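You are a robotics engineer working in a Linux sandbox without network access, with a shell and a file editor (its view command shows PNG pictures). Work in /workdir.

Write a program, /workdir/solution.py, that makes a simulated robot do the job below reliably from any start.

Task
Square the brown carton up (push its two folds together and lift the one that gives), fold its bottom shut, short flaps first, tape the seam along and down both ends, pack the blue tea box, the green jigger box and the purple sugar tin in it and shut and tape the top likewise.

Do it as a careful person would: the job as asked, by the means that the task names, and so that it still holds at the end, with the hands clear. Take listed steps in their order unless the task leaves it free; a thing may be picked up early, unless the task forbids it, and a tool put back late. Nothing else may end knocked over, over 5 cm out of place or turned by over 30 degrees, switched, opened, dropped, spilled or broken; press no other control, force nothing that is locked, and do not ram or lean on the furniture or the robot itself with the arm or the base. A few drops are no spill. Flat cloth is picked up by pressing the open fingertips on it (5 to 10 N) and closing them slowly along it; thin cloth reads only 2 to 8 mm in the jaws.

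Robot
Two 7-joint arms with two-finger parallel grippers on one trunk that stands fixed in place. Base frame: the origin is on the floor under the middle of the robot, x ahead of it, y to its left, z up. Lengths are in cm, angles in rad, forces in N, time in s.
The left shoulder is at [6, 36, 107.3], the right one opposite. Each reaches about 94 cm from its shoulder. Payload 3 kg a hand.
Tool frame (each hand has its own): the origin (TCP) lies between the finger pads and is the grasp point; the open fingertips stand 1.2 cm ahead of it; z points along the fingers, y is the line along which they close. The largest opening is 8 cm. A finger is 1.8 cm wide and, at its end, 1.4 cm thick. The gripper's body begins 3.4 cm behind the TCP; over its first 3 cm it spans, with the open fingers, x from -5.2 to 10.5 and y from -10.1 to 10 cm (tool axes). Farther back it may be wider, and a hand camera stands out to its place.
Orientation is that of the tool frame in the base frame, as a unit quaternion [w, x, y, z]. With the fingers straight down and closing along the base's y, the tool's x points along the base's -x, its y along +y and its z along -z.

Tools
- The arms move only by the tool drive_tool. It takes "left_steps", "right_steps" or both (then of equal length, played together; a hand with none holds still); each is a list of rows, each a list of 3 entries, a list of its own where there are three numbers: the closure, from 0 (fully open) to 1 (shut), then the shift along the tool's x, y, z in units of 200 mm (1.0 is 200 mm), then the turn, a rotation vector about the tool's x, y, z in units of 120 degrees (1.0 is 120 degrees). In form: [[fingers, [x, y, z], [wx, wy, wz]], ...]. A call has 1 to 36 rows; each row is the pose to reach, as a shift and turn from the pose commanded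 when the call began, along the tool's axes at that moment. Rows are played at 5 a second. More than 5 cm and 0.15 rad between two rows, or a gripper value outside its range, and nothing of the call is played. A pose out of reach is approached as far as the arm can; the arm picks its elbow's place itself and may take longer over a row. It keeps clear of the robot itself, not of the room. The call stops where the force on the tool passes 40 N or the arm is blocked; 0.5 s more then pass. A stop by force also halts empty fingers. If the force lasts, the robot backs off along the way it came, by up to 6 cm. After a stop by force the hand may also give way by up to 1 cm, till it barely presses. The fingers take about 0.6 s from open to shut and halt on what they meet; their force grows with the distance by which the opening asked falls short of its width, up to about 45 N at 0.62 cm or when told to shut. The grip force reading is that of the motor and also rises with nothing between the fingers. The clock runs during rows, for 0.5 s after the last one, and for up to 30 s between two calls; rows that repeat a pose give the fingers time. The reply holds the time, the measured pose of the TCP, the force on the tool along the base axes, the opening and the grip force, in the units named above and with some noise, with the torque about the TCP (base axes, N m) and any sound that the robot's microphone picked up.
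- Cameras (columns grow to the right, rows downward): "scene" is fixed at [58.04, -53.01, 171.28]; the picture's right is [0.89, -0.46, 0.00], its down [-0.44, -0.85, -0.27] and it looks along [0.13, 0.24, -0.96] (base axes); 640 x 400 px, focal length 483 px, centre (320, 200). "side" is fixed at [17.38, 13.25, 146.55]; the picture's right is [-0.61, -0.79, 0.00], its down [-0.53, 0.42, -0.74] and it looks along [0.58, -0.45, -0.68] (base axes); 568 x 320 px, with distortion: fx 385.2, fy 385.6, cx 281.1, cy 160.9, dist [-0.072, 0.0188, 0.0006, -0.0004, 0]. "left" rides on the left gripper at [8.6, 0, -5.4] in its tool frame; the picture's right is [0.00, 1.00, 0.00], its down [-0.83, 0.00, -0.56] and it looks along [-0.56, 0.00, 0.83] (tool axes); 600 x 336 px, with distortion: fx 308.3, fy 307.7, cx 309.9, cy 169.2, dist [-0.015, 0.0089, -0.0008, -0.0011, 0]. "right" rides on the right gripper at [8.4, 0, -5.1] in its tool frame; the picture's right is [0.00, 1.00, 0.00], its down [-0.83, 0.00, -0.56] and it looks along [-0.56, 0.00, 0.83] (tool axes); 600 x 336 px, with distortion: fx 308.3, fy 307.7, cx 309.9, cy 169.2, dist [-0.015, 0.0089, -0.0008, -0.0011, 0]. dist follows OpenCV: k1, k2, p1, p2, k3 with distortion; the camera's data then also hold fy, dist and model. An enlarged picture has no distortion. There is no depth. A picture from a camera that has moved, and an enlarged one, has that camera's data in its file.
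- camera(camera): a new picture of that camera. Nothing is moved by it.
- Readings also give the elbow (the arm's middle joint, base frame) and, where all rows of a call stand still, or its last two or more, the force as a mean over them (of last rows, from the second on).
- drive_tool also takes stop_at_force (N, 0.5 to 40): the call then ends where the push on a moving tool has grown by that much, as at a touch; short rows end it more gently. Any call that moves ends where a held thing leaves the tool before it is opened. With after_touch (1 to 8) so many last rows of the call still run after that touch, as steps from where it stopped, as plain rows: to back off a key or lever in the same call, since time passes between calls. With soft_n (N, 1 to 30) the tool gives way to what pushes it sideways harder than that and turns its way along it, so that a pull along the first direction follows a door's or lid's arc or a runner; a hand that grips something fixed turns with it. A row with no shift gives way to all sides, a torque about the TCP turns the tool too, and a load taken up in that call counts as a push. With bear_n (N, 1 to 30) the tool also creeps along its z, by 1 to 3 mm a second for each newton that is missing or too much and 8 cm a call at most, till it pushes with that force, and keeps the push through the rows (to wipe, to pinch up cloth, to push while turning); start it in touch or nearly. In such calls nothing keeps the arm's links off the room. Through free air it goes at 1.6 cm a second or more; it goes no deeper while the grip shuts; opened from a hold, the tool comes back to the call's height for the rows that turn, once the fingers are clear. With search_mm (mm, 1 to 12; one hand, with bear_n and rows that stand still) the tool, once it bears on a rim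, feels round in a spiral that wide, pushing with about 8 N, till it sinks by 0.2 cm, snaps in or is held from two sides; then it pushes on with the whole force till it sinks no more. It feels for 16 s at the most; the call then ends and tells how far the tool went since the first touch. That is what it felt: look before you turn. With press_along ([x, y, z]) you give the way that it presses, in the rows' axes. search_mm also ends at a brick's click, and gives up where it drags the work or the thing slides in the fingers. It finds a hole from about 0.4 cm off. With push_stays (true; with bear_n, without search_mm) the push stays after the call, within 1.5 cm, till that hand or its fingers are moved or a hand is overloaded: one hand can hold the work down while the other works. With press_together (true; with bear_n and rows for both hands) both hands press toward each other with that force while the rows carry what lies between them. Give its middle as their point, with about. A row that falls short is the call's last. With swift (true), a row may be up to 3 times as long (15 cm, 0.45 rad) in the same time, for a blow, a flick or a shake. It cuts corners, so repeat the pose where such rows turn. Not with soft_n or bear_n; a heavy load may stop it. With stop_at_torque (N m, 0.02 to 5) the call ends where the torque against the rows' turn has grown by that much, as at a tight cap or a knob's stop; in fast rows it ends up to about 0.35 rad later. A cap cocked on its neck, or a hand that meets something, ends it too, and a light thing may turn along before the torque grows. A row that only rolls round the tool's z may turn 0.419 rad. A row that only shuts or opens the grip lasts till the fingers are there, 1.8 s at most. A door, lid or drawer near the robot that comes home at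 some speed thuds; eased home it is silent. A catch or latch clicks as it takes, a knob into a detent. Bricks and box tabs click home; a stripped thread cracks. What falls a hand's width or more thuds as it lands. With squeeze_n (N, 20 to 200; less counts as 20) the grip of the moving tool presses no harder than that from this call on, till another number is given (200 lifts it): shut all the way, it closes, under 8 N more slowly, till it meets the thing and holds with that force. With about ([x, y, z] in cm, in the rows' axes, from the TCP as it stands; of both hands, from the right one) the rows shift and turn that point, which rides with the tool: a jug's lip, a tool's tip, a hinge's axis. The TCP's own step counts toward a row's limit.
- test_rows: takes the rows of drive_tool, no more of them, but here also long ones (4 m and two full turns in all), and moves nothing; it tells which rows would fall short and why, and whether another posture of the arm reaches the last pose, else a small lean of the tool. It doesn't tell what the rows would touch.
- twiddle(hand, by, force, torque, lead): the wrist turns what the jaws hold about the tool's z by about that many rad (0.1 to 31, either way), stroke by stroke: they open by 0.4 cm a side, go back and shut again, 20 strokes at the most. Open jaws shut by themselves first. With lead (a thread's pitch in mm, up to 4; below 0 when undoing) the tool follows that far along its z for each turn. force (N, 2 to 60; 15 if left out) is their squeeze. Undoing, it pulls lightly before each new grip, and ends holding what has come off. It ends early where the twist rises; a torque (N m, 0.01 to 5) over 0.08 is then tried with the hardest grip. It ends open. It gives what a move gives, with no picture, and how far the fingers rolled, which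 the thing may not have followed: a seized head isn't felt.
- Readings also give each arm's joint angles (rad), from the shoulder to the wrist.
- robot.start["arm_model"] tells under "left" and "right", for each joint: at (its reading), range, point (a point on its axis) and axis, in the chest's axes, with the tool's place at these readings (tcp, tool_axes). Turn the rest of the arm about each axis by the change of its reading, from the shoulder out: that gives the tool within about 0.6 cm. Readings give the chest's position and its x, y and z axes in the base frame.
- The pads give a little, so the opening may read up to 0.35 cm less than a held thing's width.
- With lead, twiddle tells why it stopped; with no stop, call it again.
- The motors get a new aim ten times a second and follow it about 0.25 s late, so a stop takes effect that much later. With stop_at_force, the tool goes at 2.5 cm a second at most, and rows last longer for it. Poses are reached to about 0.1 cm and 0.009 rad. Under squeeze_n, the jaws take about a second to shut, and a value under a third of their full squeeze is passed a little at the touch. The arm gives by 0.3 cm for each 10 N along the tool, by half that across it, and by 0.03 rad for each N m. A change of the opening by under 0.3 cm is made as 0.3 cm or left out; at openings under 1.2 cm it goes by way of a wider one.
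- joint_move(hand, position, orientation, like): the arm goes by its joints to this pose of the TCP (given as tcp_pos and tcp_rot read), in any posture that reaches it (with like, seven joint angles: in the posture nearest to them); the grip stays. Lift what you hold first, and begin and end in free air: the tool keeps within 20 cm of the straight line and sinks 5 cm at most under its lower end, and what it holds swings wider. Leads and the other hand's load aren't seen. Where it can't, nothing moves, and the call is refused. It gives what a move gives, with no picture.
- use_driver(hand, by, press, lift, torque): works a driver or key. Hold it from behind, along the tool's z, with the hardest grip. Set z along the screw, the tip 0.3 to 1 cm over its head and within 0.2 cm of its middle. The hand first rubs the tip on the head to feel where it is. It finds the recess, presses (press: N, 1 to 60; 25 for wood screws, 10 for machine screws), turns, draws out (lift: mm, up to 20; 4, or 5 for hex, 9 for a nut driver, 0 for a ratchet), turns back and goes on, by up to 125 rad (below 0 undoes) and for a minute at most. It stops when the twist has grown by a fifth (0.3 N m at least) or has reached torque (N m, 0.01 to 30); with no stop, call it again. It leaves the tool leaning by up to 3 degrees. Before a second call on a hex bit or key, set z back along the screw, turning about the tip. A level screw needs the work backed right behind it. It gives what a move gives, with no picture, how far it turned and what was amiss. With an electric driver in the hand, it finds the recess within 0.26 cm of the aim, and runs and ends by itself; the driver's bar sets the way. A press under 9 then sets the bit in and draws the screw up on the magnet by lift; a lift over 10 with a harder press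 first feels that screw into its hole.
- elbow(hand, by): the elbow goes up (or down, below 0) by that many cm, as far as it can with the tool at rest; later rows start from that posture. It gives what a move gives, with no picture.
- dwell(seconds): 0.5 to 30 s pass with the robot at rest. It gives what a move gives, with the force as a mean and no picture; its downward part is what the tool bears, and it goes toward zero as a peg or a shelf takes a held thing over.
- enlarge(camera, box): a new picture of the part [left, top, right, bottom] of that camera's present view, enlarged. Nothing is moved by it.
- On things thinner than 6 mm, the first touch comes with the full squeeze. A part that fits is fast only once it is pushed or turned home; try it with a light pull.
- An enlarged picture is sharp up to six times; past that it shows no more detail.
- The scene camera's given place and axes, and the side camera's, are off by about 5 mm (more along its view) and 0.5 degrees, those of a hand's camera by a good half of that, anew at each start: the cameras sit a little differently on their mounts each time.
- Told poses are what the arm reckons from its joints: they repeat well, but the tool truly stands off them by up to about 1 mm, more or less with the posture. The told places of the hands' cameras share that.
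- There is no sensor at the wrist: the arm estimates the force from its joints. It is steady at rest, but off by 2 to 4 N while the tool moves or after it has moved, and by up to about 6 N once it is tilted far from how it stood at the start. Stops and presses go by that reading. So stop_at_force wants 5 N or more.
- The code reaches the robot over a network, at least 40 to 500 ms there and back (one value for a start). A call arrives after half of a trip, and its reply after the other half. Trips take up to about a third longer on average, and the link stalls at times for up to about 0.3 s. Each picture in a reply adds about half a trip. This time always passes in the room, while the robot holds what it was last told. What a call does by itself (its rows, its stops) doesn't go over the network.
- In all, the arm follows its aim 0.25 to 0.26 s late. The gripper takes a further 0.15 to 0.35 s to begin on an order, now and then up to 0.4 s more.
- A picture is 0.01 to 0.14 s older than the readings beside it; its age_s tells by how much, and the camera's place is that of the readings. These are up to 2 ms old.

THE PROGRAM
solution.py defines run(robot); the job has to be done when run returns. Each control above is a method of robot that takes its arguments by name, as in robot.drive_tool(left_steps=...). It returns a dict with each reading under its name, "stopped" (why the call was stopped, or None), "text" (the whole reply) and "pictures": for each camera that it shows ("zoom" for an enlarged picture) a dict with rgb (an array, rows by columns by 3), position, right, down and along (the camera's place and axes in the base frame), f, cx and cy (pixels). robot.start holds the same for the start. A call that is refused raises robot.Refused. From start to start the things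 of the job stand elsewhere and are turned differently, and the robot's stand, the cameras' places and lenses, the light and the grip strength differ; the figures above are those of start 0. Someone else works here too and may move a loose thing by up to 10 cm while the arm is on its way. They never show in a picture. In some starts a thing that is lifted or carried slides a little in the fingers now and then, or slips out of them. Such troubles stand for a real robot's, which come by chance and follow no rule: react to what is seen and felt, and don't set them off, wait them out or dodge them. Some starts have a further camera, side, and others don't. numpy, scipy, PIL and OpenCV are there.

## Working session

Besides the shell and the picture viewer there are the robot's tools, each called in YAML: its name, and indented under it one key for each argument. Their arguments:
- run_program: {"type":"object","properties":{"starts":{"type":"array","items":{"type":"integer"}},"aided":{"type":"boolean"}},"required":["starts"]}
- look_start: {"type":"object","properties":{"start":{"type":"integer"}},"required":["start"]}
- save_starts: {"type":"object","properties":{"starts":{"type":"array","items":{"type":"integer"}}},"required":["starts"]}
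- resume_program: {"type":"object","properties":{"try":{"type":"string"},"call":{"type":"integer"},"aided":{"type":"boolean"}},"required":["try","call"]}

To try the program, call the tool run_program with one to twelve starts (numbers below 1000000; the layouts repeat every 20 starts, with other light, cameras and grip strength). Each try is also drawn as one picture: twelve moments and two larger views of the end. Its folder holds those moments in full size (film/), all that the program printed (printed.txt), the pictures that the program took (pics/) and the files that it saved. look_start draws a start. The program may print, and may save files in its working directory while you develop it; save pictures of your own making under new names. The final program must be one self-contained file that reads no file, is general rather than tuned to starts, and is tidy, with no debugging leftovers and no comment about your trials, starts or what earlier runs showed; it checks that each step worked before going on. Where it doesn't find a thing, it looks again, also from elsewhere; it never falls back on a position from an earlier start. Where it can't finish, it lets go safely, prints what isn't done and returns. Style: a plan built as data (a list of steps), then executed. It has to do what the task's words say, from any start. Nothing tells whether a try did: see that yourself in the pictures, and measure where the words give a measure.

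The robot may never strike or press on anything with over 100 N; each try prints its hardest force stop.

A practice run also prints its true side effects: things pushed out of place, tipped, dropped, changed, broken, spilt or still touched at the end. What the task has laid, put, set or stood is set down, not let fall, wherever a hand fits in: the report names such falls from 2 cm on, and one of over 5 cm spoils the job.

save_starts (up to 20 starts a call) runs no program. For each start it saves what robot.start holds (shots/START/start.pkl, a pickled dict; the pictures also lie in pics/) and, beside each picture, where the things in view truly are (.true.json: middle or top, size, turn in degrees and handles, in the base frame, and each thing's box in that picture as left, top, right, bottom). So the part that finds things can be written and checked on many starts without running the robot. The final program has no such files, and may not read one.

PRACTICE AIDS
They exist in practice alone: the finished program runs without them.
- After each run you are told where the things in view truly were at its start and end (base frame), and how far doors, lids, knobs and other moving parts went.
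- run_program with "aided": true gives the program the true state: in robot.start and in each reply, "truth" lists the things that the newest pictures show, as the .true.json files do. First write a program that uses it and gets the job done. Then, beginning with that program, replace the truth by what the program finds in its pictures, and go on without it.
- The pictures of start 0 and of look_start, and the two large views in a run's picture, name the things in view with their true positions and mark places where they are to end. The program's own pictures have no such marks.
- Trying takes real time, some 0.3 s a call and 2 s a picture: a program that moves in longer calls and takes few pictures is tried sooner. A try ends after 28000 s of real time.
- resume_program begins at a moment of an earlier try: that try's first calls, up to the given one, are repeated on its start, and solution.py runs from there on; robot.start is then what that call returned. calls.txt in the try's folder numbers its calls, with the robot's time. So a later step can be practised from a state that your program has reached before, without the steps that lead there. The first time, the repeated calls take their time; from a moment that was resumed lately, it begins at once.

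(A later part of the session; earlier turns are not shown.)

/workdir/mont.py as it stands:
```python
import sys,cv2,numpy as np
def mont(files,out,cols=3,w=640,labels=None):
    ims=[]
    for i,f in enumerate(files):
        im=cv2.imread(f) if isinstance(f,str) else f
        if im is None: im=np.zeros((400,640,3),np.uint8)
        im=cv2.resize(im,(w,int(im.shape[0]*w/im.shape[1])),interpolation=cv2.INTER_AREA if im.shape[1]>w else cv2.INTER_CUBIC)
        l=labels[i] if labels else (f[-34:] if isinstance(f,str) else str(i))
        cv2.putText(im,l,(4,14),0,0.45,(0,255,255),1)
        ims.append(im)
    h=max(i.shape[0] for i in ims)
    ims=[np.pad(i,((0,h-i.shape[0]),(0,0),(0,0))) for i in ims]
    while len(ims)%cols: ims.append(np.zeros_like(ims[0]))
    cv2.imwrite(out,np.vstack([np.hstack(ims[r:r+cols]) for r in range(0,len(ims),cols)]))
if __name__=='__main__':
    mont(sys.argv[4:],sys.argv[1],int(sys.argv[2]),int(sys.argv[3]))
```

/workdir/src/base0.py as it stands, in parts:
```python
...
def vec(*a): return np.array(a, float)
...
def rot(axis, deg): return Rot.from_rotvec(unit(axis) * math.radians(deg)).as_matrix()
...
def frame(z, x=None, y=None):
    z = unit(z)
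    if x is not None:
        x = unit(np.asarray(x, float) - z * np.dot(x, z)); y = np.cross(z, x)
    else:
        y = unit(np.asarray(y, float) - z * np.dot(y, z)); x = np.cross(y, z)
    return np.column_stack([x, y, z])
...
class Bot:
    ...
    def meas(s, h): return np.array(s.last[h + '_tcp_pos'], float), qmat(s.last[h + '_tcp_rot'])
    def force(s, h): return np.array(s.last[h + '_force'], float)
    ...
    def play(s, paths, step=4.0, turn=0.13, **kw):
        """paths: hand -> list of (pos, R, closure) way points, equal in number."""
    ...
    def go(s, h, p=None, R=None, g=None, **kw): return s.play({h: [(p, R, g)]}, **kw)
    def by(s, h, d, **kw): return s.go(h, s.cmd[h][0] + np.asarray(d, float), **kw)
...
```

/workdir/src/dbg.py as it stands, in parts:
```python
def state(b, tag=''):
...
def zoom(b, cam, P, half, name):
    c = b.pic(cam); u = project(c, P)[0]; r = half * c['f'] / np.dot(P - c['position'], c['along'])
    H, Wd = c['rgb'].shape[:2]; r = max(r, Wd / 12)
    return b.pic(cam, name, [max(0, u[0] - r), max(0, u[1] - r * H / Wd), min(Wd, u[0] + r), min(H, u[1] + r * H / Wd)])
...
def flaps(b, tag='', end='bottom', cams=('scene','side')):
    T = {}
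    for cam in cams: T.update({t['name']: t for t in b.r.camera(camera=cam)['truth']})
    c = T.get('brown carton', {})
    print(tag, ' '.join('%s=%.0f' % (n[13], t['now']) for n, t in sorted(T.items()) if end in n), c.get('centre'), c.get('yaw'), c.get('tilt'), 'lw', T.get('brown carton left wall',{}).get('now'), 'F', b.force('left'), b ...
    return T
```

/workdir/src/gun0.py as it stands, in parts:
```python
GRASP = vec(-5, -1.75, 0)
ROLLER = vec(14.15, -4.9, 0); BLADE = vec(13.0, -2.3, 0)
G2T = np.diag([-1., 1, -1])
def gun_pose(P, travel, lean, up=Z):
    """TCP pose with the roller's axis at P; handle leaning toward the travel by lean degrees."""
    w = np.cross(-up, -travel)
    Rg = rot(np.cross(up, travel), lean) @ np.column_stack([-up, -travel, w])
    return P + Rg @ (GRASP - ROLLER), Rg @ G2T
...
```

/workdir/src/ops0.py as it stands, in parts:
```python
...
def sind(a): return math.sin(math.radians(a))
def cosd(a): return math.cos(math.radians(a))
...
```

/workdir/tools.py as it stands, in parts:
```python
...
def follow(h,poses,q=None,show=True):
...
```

View /workdir/v/m.png

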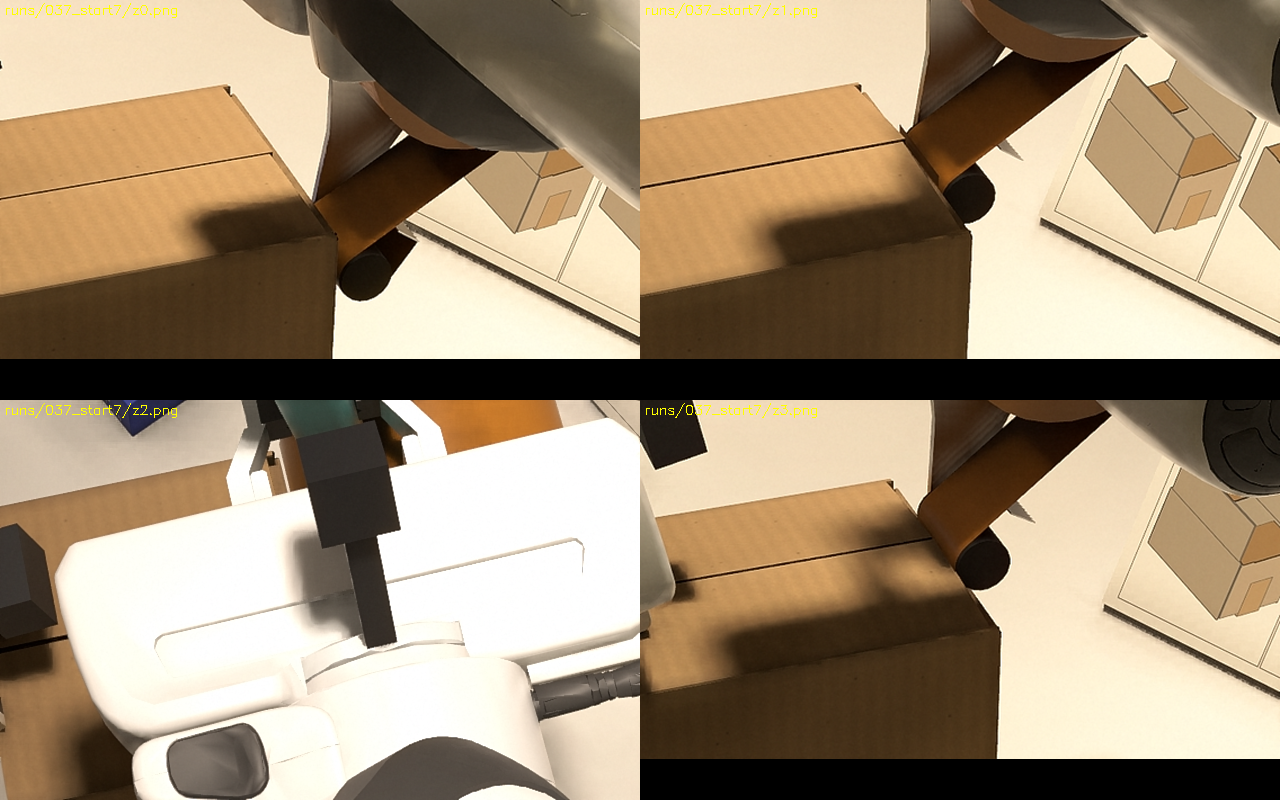

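```bash
cd /workdir
cat > src/e22.py <<'EOF'
def run(robot):
    b = Bot(robot); b.grip = {'left': .5, 'right': 1}
    c = vec(66.15,-24.9,74); ex = rot(Z,-19.5) @ X; ey = np.cross(Z,ex)
    W = lambda x,y,z: c + x*ex + y*ey + z*Z
    g = lambda x,z,l: gun_pose(W(x,0,z), -ex, l)
    b.by('left', -Z*.5, step=.2); flaps(b,'held')
    b.play({'right': [g(10.9,17.3,5), g(10.5,18.2,5), g(9.7,18.6,5), g(8.3,18.6,5)]}, step=.5); flaps(b,'over'); zoom(b, 'side', W(8,0,15), 12, 'z0')
    b.play({'right': [g(8.3,17.75,5)]}, step=.2); flaps(b,'down')
    b.play({'right': [g(6,17.75,5)]}, step=.5); flaps(b,'6'); zoom(b, 'side', W(8,0,15), 12, 'z1')
    b.by('left', Z*5); flaps(b,'left up'); b.by('left', Z*3+ey*25)
    b.play({'right': [g(0,17.75,25)]}, step=.6); flaps(b,'0'); zoom(b, 'side', W(3,0,15), 14, 'z2')
    b.play({'right': [g(-8,17.75,45)]}, step=.6); flaps(b,'-8'); zoom(b, 'scene', W(0,0,15), 18, 'z3'); state(b); print(b.last['text'])
EOF
./mk e22
```

```text
(no output)
```

resume_program:
  try: "runs/037_start7"
  call: 178
  aided: true

```text
start 7: the program ran to its end; ended at 418 s after 32 calls; force stops 0; side effects: kit tape gun is still touched; picture: runs/038_start7/film.png
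truly, at the start (base frame, cm): brown carton middle [65.2, -26.4, 74.2], turned -83.0 degrees; blue tea box middle [75.6, -5.8, 76.1], turned 95.0 degrees; brown carton inside top [60.8, -27.0, 80.8], turned -83.0 degrees; green jigger box middle [76.8, 15.2, 76.1], turned 19.0 degrees; purple sugar tin middle [66.3, 5.7, 76.0], turned 93.0 degrees; brown carton left bottom flap middle [56.9, -24.5, 74.8], turned to 0.0 degrees (shut 90.0, open 0.0); brown carton front bottom flap middle [56.9, -27.5, 74.2], turned to 0.0 degrees (shut 90.0, open 0.0); brown carton back bottom flap middle [58.6, -40.4, 75.0], turned to 0.0 degrees (shut 90.0, open 0.0); brown carton left wall middle [64.8, -23.4, 74.8], turned to 2.0 degrees (shut 90.0, open 0.0); brown carton right bottom flap middle [59.4, -43.3, 74.4], turned to -0.0 degrees (shut 90.0, open 0.0); brown carton back wall middle [66.9, -39.3, 75.0], turned to 178.0 degrees (shut 90.0, open 0.0); brown carton right wall middle [67.3, -42.3, 74.4], turned to 2.0 degrees (shut 90.0, open 0.0); brown carton left top flap middle [72.8, -22.4, 74.8], turned to 0.0 degrees (shut 90.0, open 0.0); brown carton front top flap middle [73.5, -25.3, 74.2], turned to 0.0 degrees (shut 90.0, open 0.0); brown carton back top flap middle [75.2, -38.2, 75.0], turned to 0.0 degrees (shut 90.0, open 0.0)
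truly, at the end (base frame, cm): brown carton middle [63.9, -31.1, 85.6], turned -19.0 degrees; blue tea box middle [75.6, -5.8, 76.1], turned 95.0 degrees; brown carton inside top [66.0, -24.8, 90.1], turned -19.0 degrees; green jigger box middle [76.8, 15.2, 76.1], turned 19.0 degrees; purple sugar tin middle [66.3, 5.7, 76.0], turned 93.0 degrees; teal tape gun middle [52.5, -20.0, 105.7], turned -20.0 degrees; brown carton left bottom flap middle [60.1, -22.8, 90.3], turned to 90.0 degrees (shut 90.0, open 0.0); brown carton back wall middle [68.4, -18.5, 85.6], turned to 91.1 degrees (shut 90.0, open 0.0); brown carton back bottom flap middle [67.4, -21.7, 90.7], turned to 90.4 degrees (shut 90.0, open 0.0); brown carton left wall middle [57.0, -21.6, 85.6], turned to 88.9 degrees (shut 90.0, open 0.0); brown carton front bottom flap middle [64.9, -28.0, 90.7], turned to 90.3 degrees (shut 90.0, open 0.0); brown carton right bottom flap middle [72.2, -26.9, 90.3], turned to 90.0 degrees (shut 90.0, open 0.0); brown carton back top flap middle [68.4, -18.6, 77.3], turned to 1.0 degrees (shut 90.0, open 0.0); brown carton left top flap middle [57.0, -21.6, 77.7], turned to 0.0 degrees (shut 90.0, open 0.0); brown carton right wall middle [75.3, -28.0, 85.6], turned to 88.9 degrees (shut 90.0, open 0.0); brown carton front top flap middle [63.9, -31.1, 77.3], turned to 0.8 degrees (shut 90.0, open 0.0)
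truly, parts that move: brown carton left bottom flap turns from 90 (shut) to 0 (open) degrees: 0 at the start, 0 to 90 on the way, 90 at the end; brown carton front bottom flap turns from 90 (shut) to 0 (open) degrees: 0 at the start, 0 to 90.3 on the way, 90.3 at the end; brown carton back bottom flap turns from 90 (shut) to 0 (open) degrees: 0 at the start, 0 to 90.4 on the way, 90.4 at the end; brown carton left wall turns from 90 (shut) to 0 (open) degrees: 2 at the start, 2 to 89.1 on the way, 88.9 at the end; brown carton right bottom flap turns from 90 (shut) to 0 (open) degrees: -0 at the start, -0 to 90 on the way, 90 at the end; brown carton back wall turns from 90 (shut) to 0 (open) degrees: 178 at the start, 90.9 to 178 on the way, 91.1 at the end; brown carton right wall turns from 90 (shut) to 0 (open) degrees: 2 at the start, 2 to 89.1 on the way, 88.9 at the end; brown carton left top flap turns from 90 (shut) to 0 (open) degrees: 0 at the start, 0 to 0 on the way, 0 at the end
held b=90 f=90 l=90 r=90 [63.8, -31.1, 85.7] -19.0 90 lw 88.9 F [-4.6  2.7  8.8] [ 4.7 -4.2 -8.5]
over b=90 f=90 l=90 r=90 [63.9, -31.1, 85.6] -19.0 90 lw 88.9 F [-2.1  0.8  7.8] [ 1.5 -1.5 -7.1]
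down b=90 f=90 l=90 r=90 [63.9, -31.1, 85.6] -19.0 90 lw 88.9 F [-1.5  0.1  6.9] [-1.5 -3.9  3.1]
6 b=90 f=90 l=90 r=90 [63.9, -31.1, 85.6] -19.0 90 lw 88.9 F [-1.5  0.   7. ] [ 2.3 -5.2  2.5]
left up b=90 f=90 l=90 r=90 [63.9, -31.1, 85.6] -19.0 90 lw 88.9 F [-1.   1.2 -0.6] [ 1.3 -4.9  2.6]
0 b=90 f=90 l=90 r=90 [63.9, -31.1, 85.6] -19.0 90 lw 88.9 F [0.7 0.2 0.2] [ 3.1 -4.8  0.6]
-8 b=90 f=90 l=90 r=90 [63.9, -31.1, 85.6] -19.0 90 lw 88.9 F [ 0.9 -0.1 -0.2] [ 1.8 -3.9 -3.6]
==  t=415 bb=90 fb=90 lb=90 rb=90 bt=1 ft=1 lt=0 bw=91 lw=89 rw=89 | carton [63.9, -31.1, 85.6] -19.0 90 | ape gun [52.5, -20.0, 105.7] -20.0 90 
clock: 415.0
left_tcp_pos: [67.88, 0.99, 99.82]
left_tcp_rot: [0.101, 0.175, 0.979, -0.019]
left_force: [0.9, -0.1, -0.2]
left_torque: [0.04, 0.33, 0.0]
left_width: 4.01
left_gripper_force: 0.0
left_joint angles: [0.106, 0.511, 0.485, 1.663, -0.356, 0.838, 0.377]
left_elbow: [27.3, 29.8, 131.29]
right_tcp_pos: [47.84, -18.24, 108.27]
right_tcp_rot: [-0.16, 0.383, 0.595, 0.689]
right_force: [1.8, -3.9, -3.6]
right_torque: [0.1, -0.48, 0.17]
right_width: 2.19
right_gripper_force: 41.9
right_joint angles: [-0.094, -0.279, 0.093, 2.74, 1.854, 1.379, -0.113]
right_elbow: [5.29, -35.19, 139.9]
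right joints allow a turn about the tool's z of: [2.094, -3.491]
chest position: [0.01, -0.02, 107.3]
chest axes: [[1.0, 0.0, 0.0], [0.0, 1.0, 0.0001], [0.0, -0.0001, 1.0]]
heard: rip, rip, rip
stops so far: 1, the hardest at 40 N
```

```bash
cd /workdir; python3 mont.py v/m.png 2 640 runs/038_start7/z0.png runs/038_start7/z1.png runs/038_start7/z2.png runs/038_start7/z3.png; tail -3 runs/038_start7/calls.txt | tr '\n' ';'
```

```text
208 416.6 s enlarge;209 417.0 s camera;210 417.4 s camera;
```

View /workdir/v/m.png

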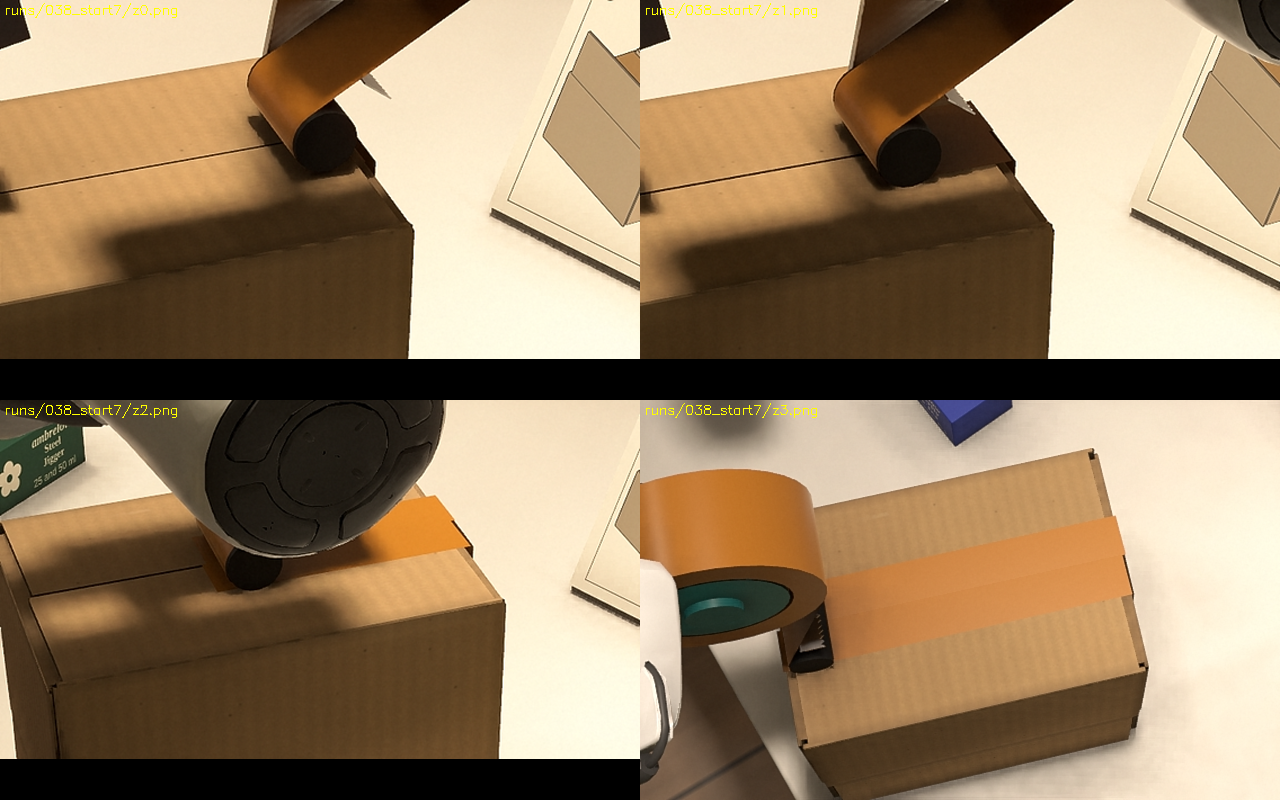

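```bash
cd /workdir
cat >> src/dbg.py <<'EOF'
def rep(b, tag, c=None, ex=None):
    L = b.last; p, R = b.meas('right'); P = p + R @ G2T @ (ROLLER-GRASP)
    T = {t['name']: t for t in b.r.camera(camera='scene')['truth']}; k = T.get('brown carton', {})
    print(tag, 'roller %.2f %.2f' % ((P-c)@ex, P[2]-74), 'Fr %.1f %.1f' % (b.force('right')@ex, b.force('right')[2]), 'T %.2f' % (np.array(L['right_torque'])@np.cross(Z,ex)), 'Fl %.1f %.1f' % (b.force('left')@ex, b.force('left')[2]), 'w', L['right_width'], L.get('heard'), k.get('centre'), k.get('yaw'), k.get('tilt'))
EOF
cat > src/e23.py <<'EOF'
def run(robot):
    b = Bot(robot); b.grip = {'left': .5, 'right': 1}
    c = vec(66.1,-24.85,74); ex = rot(Z,-19.3) @ X; ey = np.cross(Z,ex)
    W = lambda x,y,z: c + x*ex + y*ey + z*Z
    g = lambda x,z,l: gun_pose(W(x,0,z), -ex, l)
    b.play({'left': [(W(6,0,24), frame(-Z, x=-ex)), (W(6,0,19),)]}); b.go('left', W(6,0,17.7), step=.2); rep(b,'held',c,ex); print(list(b.last))
    b.play({'right': [g(-9.2,17.85,55), g(-10,17.65,55), g(-10.6,17,55), g(-10.7,16.2,55)]}, step=.4); rep(b,'corner',c,ex); zoom(b, 'scene', W(-9,0,15), 12, 'z0')
    for z in (14,12,9.5):
        b.play({'right': [g(-10.65,z,55)]}, step=.5); rep(b,'down',c,ex)
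    zoom(b, 'side', W(-9,0,13), 12, 'z1')
    for l in (48,43,39,35,31):
        x = -9.85 + .4 - max(1.2, 2.6*cosd(l) - 1.15*sind(l))
        b.play({'right': [g(x,9.5,l)]}, turn=.04); rep(b,'lean %d'%l,c,ex)
    zoom(b, 'side', W(-9,0,13), 12, 'z2')
    for x in (-13,-16):
        b.play({'right': [g(x,9.5,31)]}, step=.5); rep(b,'away',c,ex)
    zoom(b, 'side', W(-9,0,13), 12, 'z3'); state(b)
EOF
./mk e23
```

```text
(no output)
```

resume_program:
  try: "runs/038_start7"
  call: 210
  aided: true

```text
start 7: the program crashed; ended at 420 s after 1 calls; force stops 0; side effects: kit tape gun is still touched; picture: runs/039_start7/film.png
truly, at the start (base frame, cm): brown carton middle [65.2, -26.4, 74.2], turned -83.0 degrees; blue tea box middle [75.6, -5.8, 76.1], turned 95.0 degrees; brown carton inside top [60.8, -27.0, 80.8], turned -83.0 degrees; green jigger box middle [76.8, 15.2, 76.1], turned 19.0 degrees; purple sugar tin middle [66.3, 5.7, 76.0], turned 93.0 degrees; brown carton left bottom flap middle [56.9, -24.5, 74.8], turned to 0.0 degrees (shut 90.0, open 0.0); brown carton front bottom flap middle [56.9, -27.5, 74.2], turned to 0.0 degrees (shut 90.0, open 0.0); brown carton back bottom flap middle [58.6, -40.4, 75.0], turned to 0.0 degrees (shut 90.0, open 0.0); brown carton left wall middle [64.8, -23.4, 74.8], turned to 2.0 degrees (shut 90.0, open 0.0); brown carton right bottom flap middle [59.4, -43.3, 74.4], turned to -0.0 degrees (shut 90.0, open 0.0); brown carton back wall middle [66.9, -39.3, 75.0], turned to 178.0 degrees (shut 90.0, open 0.0); brown carton right wall middle [67.3, -42.3, 74.4], turned to 2.0 degrees (shut 90.0, open 0.0); brown carton left top flap middle [72.8, -22.4, 74.8], turned to 0.0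 degrees (shut 90.0, open 0.0); brown carton front top flap middle [73.5, -25.3, 74.2], turned to 0.0 degrees (shut 90.0, open 0.0); brown carton back top flap middle [75.2, -38.2, 75.0], turned to 0.0 degrees (shut 90.0, open 0.0)
truly, at the end (base frame, cm): brown carton middle [63.9, -31.1, 85.6], turned -19.0 degrees; blue tea box middle [75.6, -5.8, 76.1], turned 95.0 degrees; brown carton inside top [66.0, -24.8, 90.1], turned -19.0 degrees; green jigger box middle [76.8, 15.2, 76.1], turned 19.0 degrees; purple sugar tin middle [66.3, 5.7, 76.0], turned 93.0 degrees; teal tape gun middle [52.5, -20.0, 105.7], turned -20.0 degrees; brown carton back bottom flap middle [67.4, -21.7, 90.7], turned to 90.4 degrees (shut 90.0, open 0.0); brown carton back wall middle [68.4, -18.5, 85.6], turned to 91.1 degrees (shut 90.0, open 0.0); brown carton right bottom flap middle [72.2, -26.9, 90.3], turned to 90.0 degrees (shut 90.0, open 0.0); brown carton left bottom flap middle [60.1, -22.8, 90.3], turned to 90.0 degrees (shut 90.0, open 0.0); brown carton front bottom flap middle [64.9, -28.0, 90.7], turned to 90.3 degrees (shut 90.0, open 0.0); brown carton right wall middle [75.3, -28.0, 85.6], turned to 88.9 degrees (shut 90.0, open 0.0); brown carton left wall middle [57.0, -21.6, 85.6], turned to 88.9 degrees (shut 90.0, open 0.0); brown carton right top flap middle [75.3, -28.0, 77.7], turned to -0.0 degrees (shut 90.0, open 0.0); brown carton left top flap middle [57.0, -21.6, 77.7], turned to 0.0 degrees (shut 90.0, open 0.0); brown carton front top flap middle [63.9, -31.1, 77.3], turned to 0.8 degrees (shut 90.0, open 0.0)
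truly, parts that move: brown carton left bottom flap turns from 90 (shut) to 0 (open) degrees: 0 at the start, 0 to 90 on the way, 90 at the end; brown carton front bottom flap turns from 90 (shut) to 0 (open) degrees: 0 at the start, 0 to 90.3 on the way, 90.3 at the end; brown carton back bottom flap turns from 90 (shut) to 0 (open) degrees: 0 at the start, 0 to 90.4 on the way, 90.4 at the end; brown carton left wall turns from 90 (shut) to 0 (open) degrees: 2 at the start, 2 to 88.9 on the way, 88.9 at the end; brown carton right bottom flap turns from 90 (shut) to 0 (open) degrees: -0 at the start, -0 to 90 on the way, 90 at the end; brown carton back wall turns from 90 (shut) to 0 (open) degrees: 178 at the start, 91.1 to 178 on the way, 91.1 at the end; brown carton right wall turns from 90 (shut) to 0 (open) degrees: 2 at the start, 2 to 88.9 on the way, 88.9 at the end; brown carton left top flap turns from 90 (shut) to 0 (open) degrees: 0 at the start, 0 to 0 on the way, 0 at the end
  OFF left [-1.71 12.34  5.75] [-0.    0.09 -0.01] [0.555, 1.148, 0.396, 0.52, -0.393, 1.422, 0.405]
Traceback (most recent call last):
  File "solution.py", line 244, in run
    b.play({'left': [(W(6,0,24), frame(-Z, x=-ex)), (W(6,0,19),)]}); b.go('left', W(6,0,17.7), step=.2); rep(b,'held',c,ex); print(list(b.last))
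    ~~~~~~^^^^^^^^^^^^^^^^^^^^^^^^^^^^^^^^^^^^^^^^^^^^^^^^^^^^^^^^^
  File "solution.py", line 69, in play
    if off and not s.last['stopped'] and not kw: raise RuntimeError('fell short')
                                                 ^^^^^^^^^^^^^^^^^^^^^^^^^^^^^^^^
RuntimeError: fell short
```

```bash
cd /workdir; python3 - <<'EOF'
s=open('/workdir/src/e23.py').read()
s=s.replace("[(W(6,0,24), frame(-Z, x=-ex)), (W(6,0,19),)]}); b.go('left', W(6,0,17.7), step=.2)","[(W(2,2,23), rot(ex,-20)@frame(-Z, x=-ey)), (W(2,0,19),)]}); b.go('left', W(2,0,17.9), step=.2)")
open('/workdir/src/e23.py','w').write(s)
from tools import *
c = vec(66.1,-24.85,74); ex = rot(Z,-19.3) @ X; ey = np.cross(Z,ex)
W = lambda x,y,z: c + x*ex + y*ey + z*Z
R=rot(ex,-20)@frame(-Z, x=-ey); print(R[:,2])
follow('left',[(W(2,2,23),R),(W(2,0,18),R)],np.array([0.106, 0.511, 0.485, 1.663, -0.356, 0.838, 0.377]))
EOF
./mk e23
```

```text
[-0.11304258 -0.32279894 -0.93969262]
[ 68.6 -23.6  97. ] err 4.13 margin 0.15 [0.59 1.15 0.3  0.61 0.04 1.27 1.93] wrist [ 61.  -9. 115.]
[ 68.  -25.5  92. ] err 4.50 margin 0.14 [0.61 1.22 0.31 0.61 0.02 1.19 1.93] wrist [ 60. -11. 110.]
```

resume_program:
  try: "runs/038_start7"
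  call: 210
  aided: true

```text
start 7: the program crashed; ended at 420 s after 1 calls; force stops 0; side effects: kit tape gun is still touched; picture: runs/040_start7/film.png
truly, at the start (base frame, cm): brown carton middle [65.2, -26.4, 74.2], turned -83.0 degrees; blue tea box middle [75.6, -5.8, 76.1], turned 95.0 degrees; brown carton inside top [60.8, -27.0, 80.8], turned -83.0 degrees; green jigger box middle [76.8, 15.2, 76.1], turned 19.0 degrees; purple sugar tin middle [66.3, 5.7, 76.0], turned 93.0 degrees; brown carton left bottom flap middle [56.9, -24.5, 74.8], turned to 0.0 degrees (shut 90.0, open 0.0); brown carton front bottom flap middle [56.9, -27.5, 74.2], turned to 0.0 degrees (shut 90.0, open 0.0); brown carton back bottom flap middle [58.6, -40.4, 75.0], turned to 0.0 degrees (shut 90.0, open 0.0); brown carton left wall middle [64.8, -23.4, 74.8], turned to 2.0 degrees (shut 90.0, open 0.0); brown carton right bottom flap middle [59.4, -43.3, 74.4], turned to -0.0 degrees (shut 90.0, open 0.0); brown carton back wall middle [66.9, -39.3, 75.0], turned to 178.0 degrees (shut 90.0, open 0.0); brown carton right wall middle [67.3, -42.3, 74.4], turned to 2.0 degrees (shut 90.0, open 0.0); brown carton left top flap middle [72.8, -22.4, 74.8], turned to 0.0 degrees (shut 90.0, open 0.0); brown carton front top flap middle [73.5, -25.3, 74.2], turned to 0.0 degrees (shut 90.0, open 0.0); brown carton back top flap middle [75.2, -38.2, 75.0], turned to 0.0 degrees (shut 90.0, open 0.0)
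truly, at the end (base frame, cm): brown carton middle [63.9, -31.1, 85.6], turned -19.0 degrees; blue tea box middle [75.6, -5.8, 76.1], turned 95.0 degrees; brown carton inside top [66.0, -24.8, 90.1], turned -19.0 degrees; green jigger box middle [76.8, 15.2, 76.1], turned 19.0 degrees; purple sugar tin middle [66.3, 5.7, 76.0], turned 93.0 degrees; teal tape gun middle [52.4, -20.1, 105.7], turned -22.0 degrees; brown carton back bottom flap middle [67.4, -21.7, 90.7], turned to 90.4 degrees (shut 90.0, open 0.0); brown carton back wall middle [68.4, -18.5, 85.6], turned to 91.1 degrees (shut 90.0, open 0.0); brown carton left bottom flap middle [60.1, -22.8, 90.3], turned to 90.0 degrees (shut 90.0, open 0.0); brown carton right bottom flap middle [72.2, -26.9, 90.3], turned to 90.0 degrees (shut 90.0, open 0.0); brown carton front bottom flap middle [64.9, -28.0, 90.7], turned to 90.3 degrees (shut 90.0, open 0.0); brown carton left wall middle [57.0, -21.6, 85.6], turned to 88.9 degrees (shut 90.0, open 0.0); brown carton right wall middle [75.3, -28.0, 85.6], turned to 88.9 degrees (shut 90.0, open 0.0); brown carton back top flap middle [68.4, -18.6, 77.3], turned to 1.0 degrees (shut 90.0, open 0.0); brown carton left top flap middle [57.0, -21.6, 77.7], turned to 0.0 degrees (shut 90.0, open 0.0); brown carton right top flap middle [75.3, -28.0, 77.7], turned to -0.0 degrees (shut 90.0, open 0.0)
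truly, parts that move: brown carton left bottom flap turns from 90 (shut) to 0 (open) degrees: 0 at the start, 0 to 90 on the way, 90 at the end; brown carton front bottom flap turns from 90 (shut) to 0 (open) degrees: 0 at the start, 0 to 90.3 on the way, 90.3 at the end; brown carton back bottom flap turns from 90 (shut) to 0 (open) degrees: 0 at the start, 0 to 90.4 on the way, 90.4 at the end; brown carton left wall turns from 90 (shut) to 0 (open) degrees: 2 at the start, 2 to 88.9 on the way, 88.9 at the end; brown carton right bottom flap turns from 90 (shut) to 0 (open) degrees: -0 at the start, -0 to 90 on the way, 90 at the end; brown carton back wall turns from 90 (shut) to 0 (open) degrees: 178 at the start, 91.1 to 178 on the way, 91.1 at the end; brown carton right wall turns from 90 (shut) to 0 (open) degrees: 2 at the start, 2 to 88.9 on the way, 88.9 at the end; brown carton left top flap turns from 90 (shut) to 0 (open) degrees: 0 at the start, 0 to 0 on the way, 0 at the end
  OFF left [0.39 9.07 4.81] [ 0.03  0.12 -0.46] [0.562, 1.19, 0.319, 0.461, -0.08, 1.435, 1.454]
Traceback (most recent call last):
  File "solution.py", line 244, in run
    b.play({'left': [(W(2,2,23), rot(ex,-20)@frame(-Z, x=-ey)), (W(2,0,19),)]}); b.go('left', W(2,0,17.9), step=.2); rep(b,'held',c,ex); print(list(b.last))
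    ~~~~~~^^^^^^^^^^^^^^^^^^^^^^^^^^^^^^^^^^^^^^^^^^^^^^^^^^^^^^^^^^^^^^^^^^^^^
  File "solution.py", line 69, in play
    if off and not s.last['stopped'] and not kw: raise RuntimeError('fell short')
                                                 ^^^^^^^^^^^^^^^^^^^^^^^^^^^^^^^^
RuntimeError: fell short
```

```bash
cd /workdir; python3 - <<'EOF'
from tools import *
c = vec(66.1,-24.85,74); ex = rot(Z,-19.3) @ X; ey = np.cross(Z,ex)
W = lambda x,y,z: c + x*ex + y*ey + z*Z
for t,x,y in ((20,0,4.3),(25,0,4.3),(20,-1,4.3)):
  R=rot(ex,-t)@frame(-Z, x=-ey)
  follow('left',[(W(x,y+1,21),R),(W(x,y,18),R)],np.array([0.106, 0.511, 0.485, 1.663, -0.356, 0.838, 0.377]))
EOF
```

```text
[ 67.9 -19.8  95. ] err 0.52 margin 0.21 [0.61 1.22 0.2  0.49 0.15 1.32 1.87] wrist [ 63.  -8. 113.]
[ 67.5 -20.8  92. ] err 0.69 margin 0.20 [0.6  1.24 0.23 0.54 0.11 1.25 1.87] wrist [ 62.  -9. 110.]
[ 67.9 -19.8  95. ] err 0.01 margin 0.27 [0.6  1.19 0.15 0.57 0.29 1.27 1.81] wrist [ 63.  -7. 113.]
[ 67.5 -20.8  92. ] err 0.06 margin 0.26 [0.62 1.28 0.14 0.47 0.3  1.27 1.81] wrist [ 63.  -8. 110.]
[ 66.9 -19.5  95. ] err 0.00 margin 0.25 [0.63 1.1  0.09 0.7  0.27 1.24 1.83] wrist [ 62.  -8. 114.]
[ 66.6 -20.5  92. ] err 0.00 margin 0.26 [0.67 1.16 0.04 0.66 0.31 1.21 1.82] wrist [ 62.  -9. 111.]
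```

```bash
cd /workdir; python3 - <<'EOF'
s=open('/workdir/src/e23.py').read()
s=s.replace("[(W(2,2,23), rot(ex,-20)@frame(-Z, x=-ey)), (W(2,0,19),)]}); b.go('left', W(2,0,17.9), step=.2)","[(W(-1.5,8,22), rot(ex,-25)@frame(-Z, x=-ey)), (W(-1.5,5,19),)]}); b.go('left', W(-1.5,5,17.95), step=.2)")
open('/workdir/src/e23.py','w').write(s)
EOF
./mk e23
```

```text
(no output)
```

resume_program:
  try: "runs/038_start7"
  call: 210
  aided: true

```text
start 7: the program crashed; ended at 443 s after 22 calls; force stops 0; side effects: kit carton back bottom is still touched; kit tape gun is still touched; picture: runs/041_start7/film.png
truly, at the start (base frame, cm): brown carton middle [65.2, -26.4, 74.2], turned -83.0 degrees; blue tea box middle [75.6, -5.8, 76.1], turned 95.0 degrees; brown carton inside top [60.8, -27.0, 80.8], turned -83.0 degrees; green jigger box middle [76.8, 15.2, 76.1], turned 19.0 degrees; purple sugar tin middle [66.3, 5.7, 76.0], turned 93.0 degrees; brown carton left bottom flap middle [56.9, -24.5, 74.8], turned to 0.0 degrees (shut 90.0, open 0.0); brown carton front bottom flap middle [56.9, -27.5, 74.2], turned to 0.0 degrees (shut 90.0, open 0.0); brown carton back bottom flap middle [58.6, -40.4, 75.0], turned to 0.0 degrees (shut 90.0, open 0.0); brown carton left wall middle [64.8, -23.4, 74.8], turned to 2.0 degrees (shut 90.0, open 0.0); brown carton right bottom flap middle [59.4, -43.3, 74.4], turned to -0.0 degrees (shut 90.0, open 0.0); brown carton back wall middle [66.9, -39.3, 75.0], turned to 178.0 degrees (shut 90.0, open 0.0); brown carton right wall middle [67.3, -42.3, 74.4], turned to 2.0 degrees (shut 90.0, open 0.0); brown carton left top flap middle [72.8, -22.4, 74.8], turned to 0.0 degrees (shut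 90.0, open 0.0); brown carton front top flap middle [73.5, -25.3, 74.2], turned to 0.0 degrees (shut 90.0, open 0.0); brown carton back top flap middle [75.2, -38.2, 75.0], turned to 0.0 degrees (shut 90.0, open 0.0)
truly, at the end (base frame, cm): brown carton middle [63.9, -31.1, 85.6], turned -19.0 degrees; blue tea box middle [75.6, -5.8, 76.1], turned 95.0 degrees; brown carton inside top [66.1, -24.8, 90.1], turned -19.0 degrees; green jigger box middle [76.8, 15.2, 76.1], turned 19.0 degrees; purple sugar tin middle [66.3, 5.7, 76.0], turned 93.0 degrees; brown carton back bottom flap middle [67.4, -21.7, 90.7], turned to 90.4 degrees (shut 90.0, open 0.0); brown carton back wall middle [68.4, -18.5, 85.6], turned to 91.1 degrees (shut 90.0, open 0.0); brown carton left bottom flap middle [60.1, -22.8, 90.3], turned to 90.0 degrees (shut 90.0, open 0.0); teal tape gun middle [53.3, -20.4, 101.4], turned -20.0 degrees; brown carton front bottom flap middle [65.0, -28.0, 90.7], turned to 90.4 degrees (shut 90.0, open 0.0); brown carton right bottom flap middle [72.2, -26.9, 90.3], turned to 90.0 degrees (shut 90.0, open 0.0); brown carton left wall middle [57.0, -21.6, 85.6], turned to 88.9 degrees (shut 90.0, open 0.0); brown carton right wall middle [75.3, -28.0, 85.6], turned to 88.9 degrees (shut 90.0, open 0.0); brown carton back top flap middle [68.4, -18.6, 77.3], turned to 0.9 degrees (shut 90.0, open 0.0); brown carton left top flap middle [57.0, -21.6, 77.7], turned to 0.0 degrees (shut 90.0, open 0.0); brown carton right top flap middle [75.3, -28.0, 77.7], turned to -0.0 degrees (shut 90.0, open 0.0)
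truly, parts that move: brown carton left bottom flap turns from 90 (shut) to 0 (open) degrees: 0 at the start, 0 to 90 on the way, 90 at the end; brown carton front bottom flap turns from 90 (shut) to 0 (open) degrees: 0 at the start, 0 to 90.4 on the way, 90.4 at the end; brown carton back bottom flap turns from 90 (shut) to 0 (open) degrees: 0 at the start, 0 to 90.4 on the way, 90.4 at the end; brown carton left wall turns from 90 (shut) to 0 (open) degrees: 2 at the start, 2 to 88.9 on the way, 88.9 at the end; brown carton right bottom flap turns from 90 (shut) to 0 (open) degrees: -0 at the start, -0 to 90 on the way, 90 at the end; brown carton back wall turns from 90 (shut) to 0 (open) degrees: 178 at the start, 91.1 to 178 on the way, 91.1 at the end; brown carton right wall turns from 90 (shut) to 0 (open) degrees: 2 at the start, 2 to 88.9 on the way, 88.9 at the end; brown carton left top flap turns from 90 (shut) to 0 (open) degrees: 0 at the start, 0 to 0 on the way, 0 at the end
held roller -8.36 18.34 Fr 3.1 -3.4 T -0.42 Fl -2.6 6.4 w 2.19 None [63.9, -31.1, 85.6] -19.0 90
['stopped', 'text', 'clock', 'left_tcp_pos', 'left_tcp_rot', 'left_force', 'left_torque', 'left_width', 'left_gripper_force', 'left_joint angles', 'left_elbow', 'right_tcp_pos', 'right_tcp_rot', 'right_force', 'right_torque', 'right_width', 'right_gripper_force', 'right_joint angles', 'right_elbow', "left joints allow a turn about the tool's z of", 'chest position', 'chest axes', 'stops so far', 'truth', 'pictures']
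corner roller -10.15 17.05 Fr 0.8 3.8 T -1.44 Fl -2.0 6.3 w 2.34 None [63.9, -31.1, 85.6] -19.0 90
down roller -10.05 15.10 Fr 0.2 3.7 T -1.78 Fl -1.4 6.0 w 2.58 rip [63.9, -31.1, 85.6] -19.0 90
down roller -9.95 13.29 Fr 2.0 6.3 T -2.00 Fl -1.2 5.9 w 2.83 None [63.9, -31.1, 85.6] -19.0 90
down roller -9.69 10.96 Fr 1.0 8.7 T -2.47 Fl -1.1 5.8 w 3.19 rip [63.9, -31.1, 85.6] -19.0 90
lean 48 roller -9.54 10.96 Fr -1.4 7.9 T -2.56 Fl -1.0 5.6 w 3.29 rip [63.9, -31.1, 85.6] -19.0 90
lean 43 roller -9.32 10.99 Fr -1.0 7.5 T -2.80 Fl -1.2 5.9 w 3.36 None [63.9, -31.1, 85.6] -19.0 90
lean 39 roller -9.31 10.98 Fr -0.5 8.9 T -2.83 Fl -0.6 6.0 w 3.46 rip [63.9, -31.1, 85.6] -19.0 90
  OFF right [0.01 0.08 0.61] [ 0.  -0.   0.1] [-0.099, -0.07, 0.077, 2.723, 1.855, 1.433, -0.243]
Traceback (most recent call last):
  File "solution.py", line 251, in run
    b.play({'right': [g(x,9.5,l)]}, turn=.04); rep(b,'lean %d'%l,c,ex)
    ~~~~~~^^^^^^^^^^^^^^^^^^^^^^^^^^^^^^^^^^^
  File "solution.py", line 69, in play
    if off and not s.last['stopped'] and not kw: raise RuntimeError('fell short')
                                                 ^^^^^^^^^^^^^^^^^^^^^^^^^^^^^^^^
RuntimeError: fell short
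```

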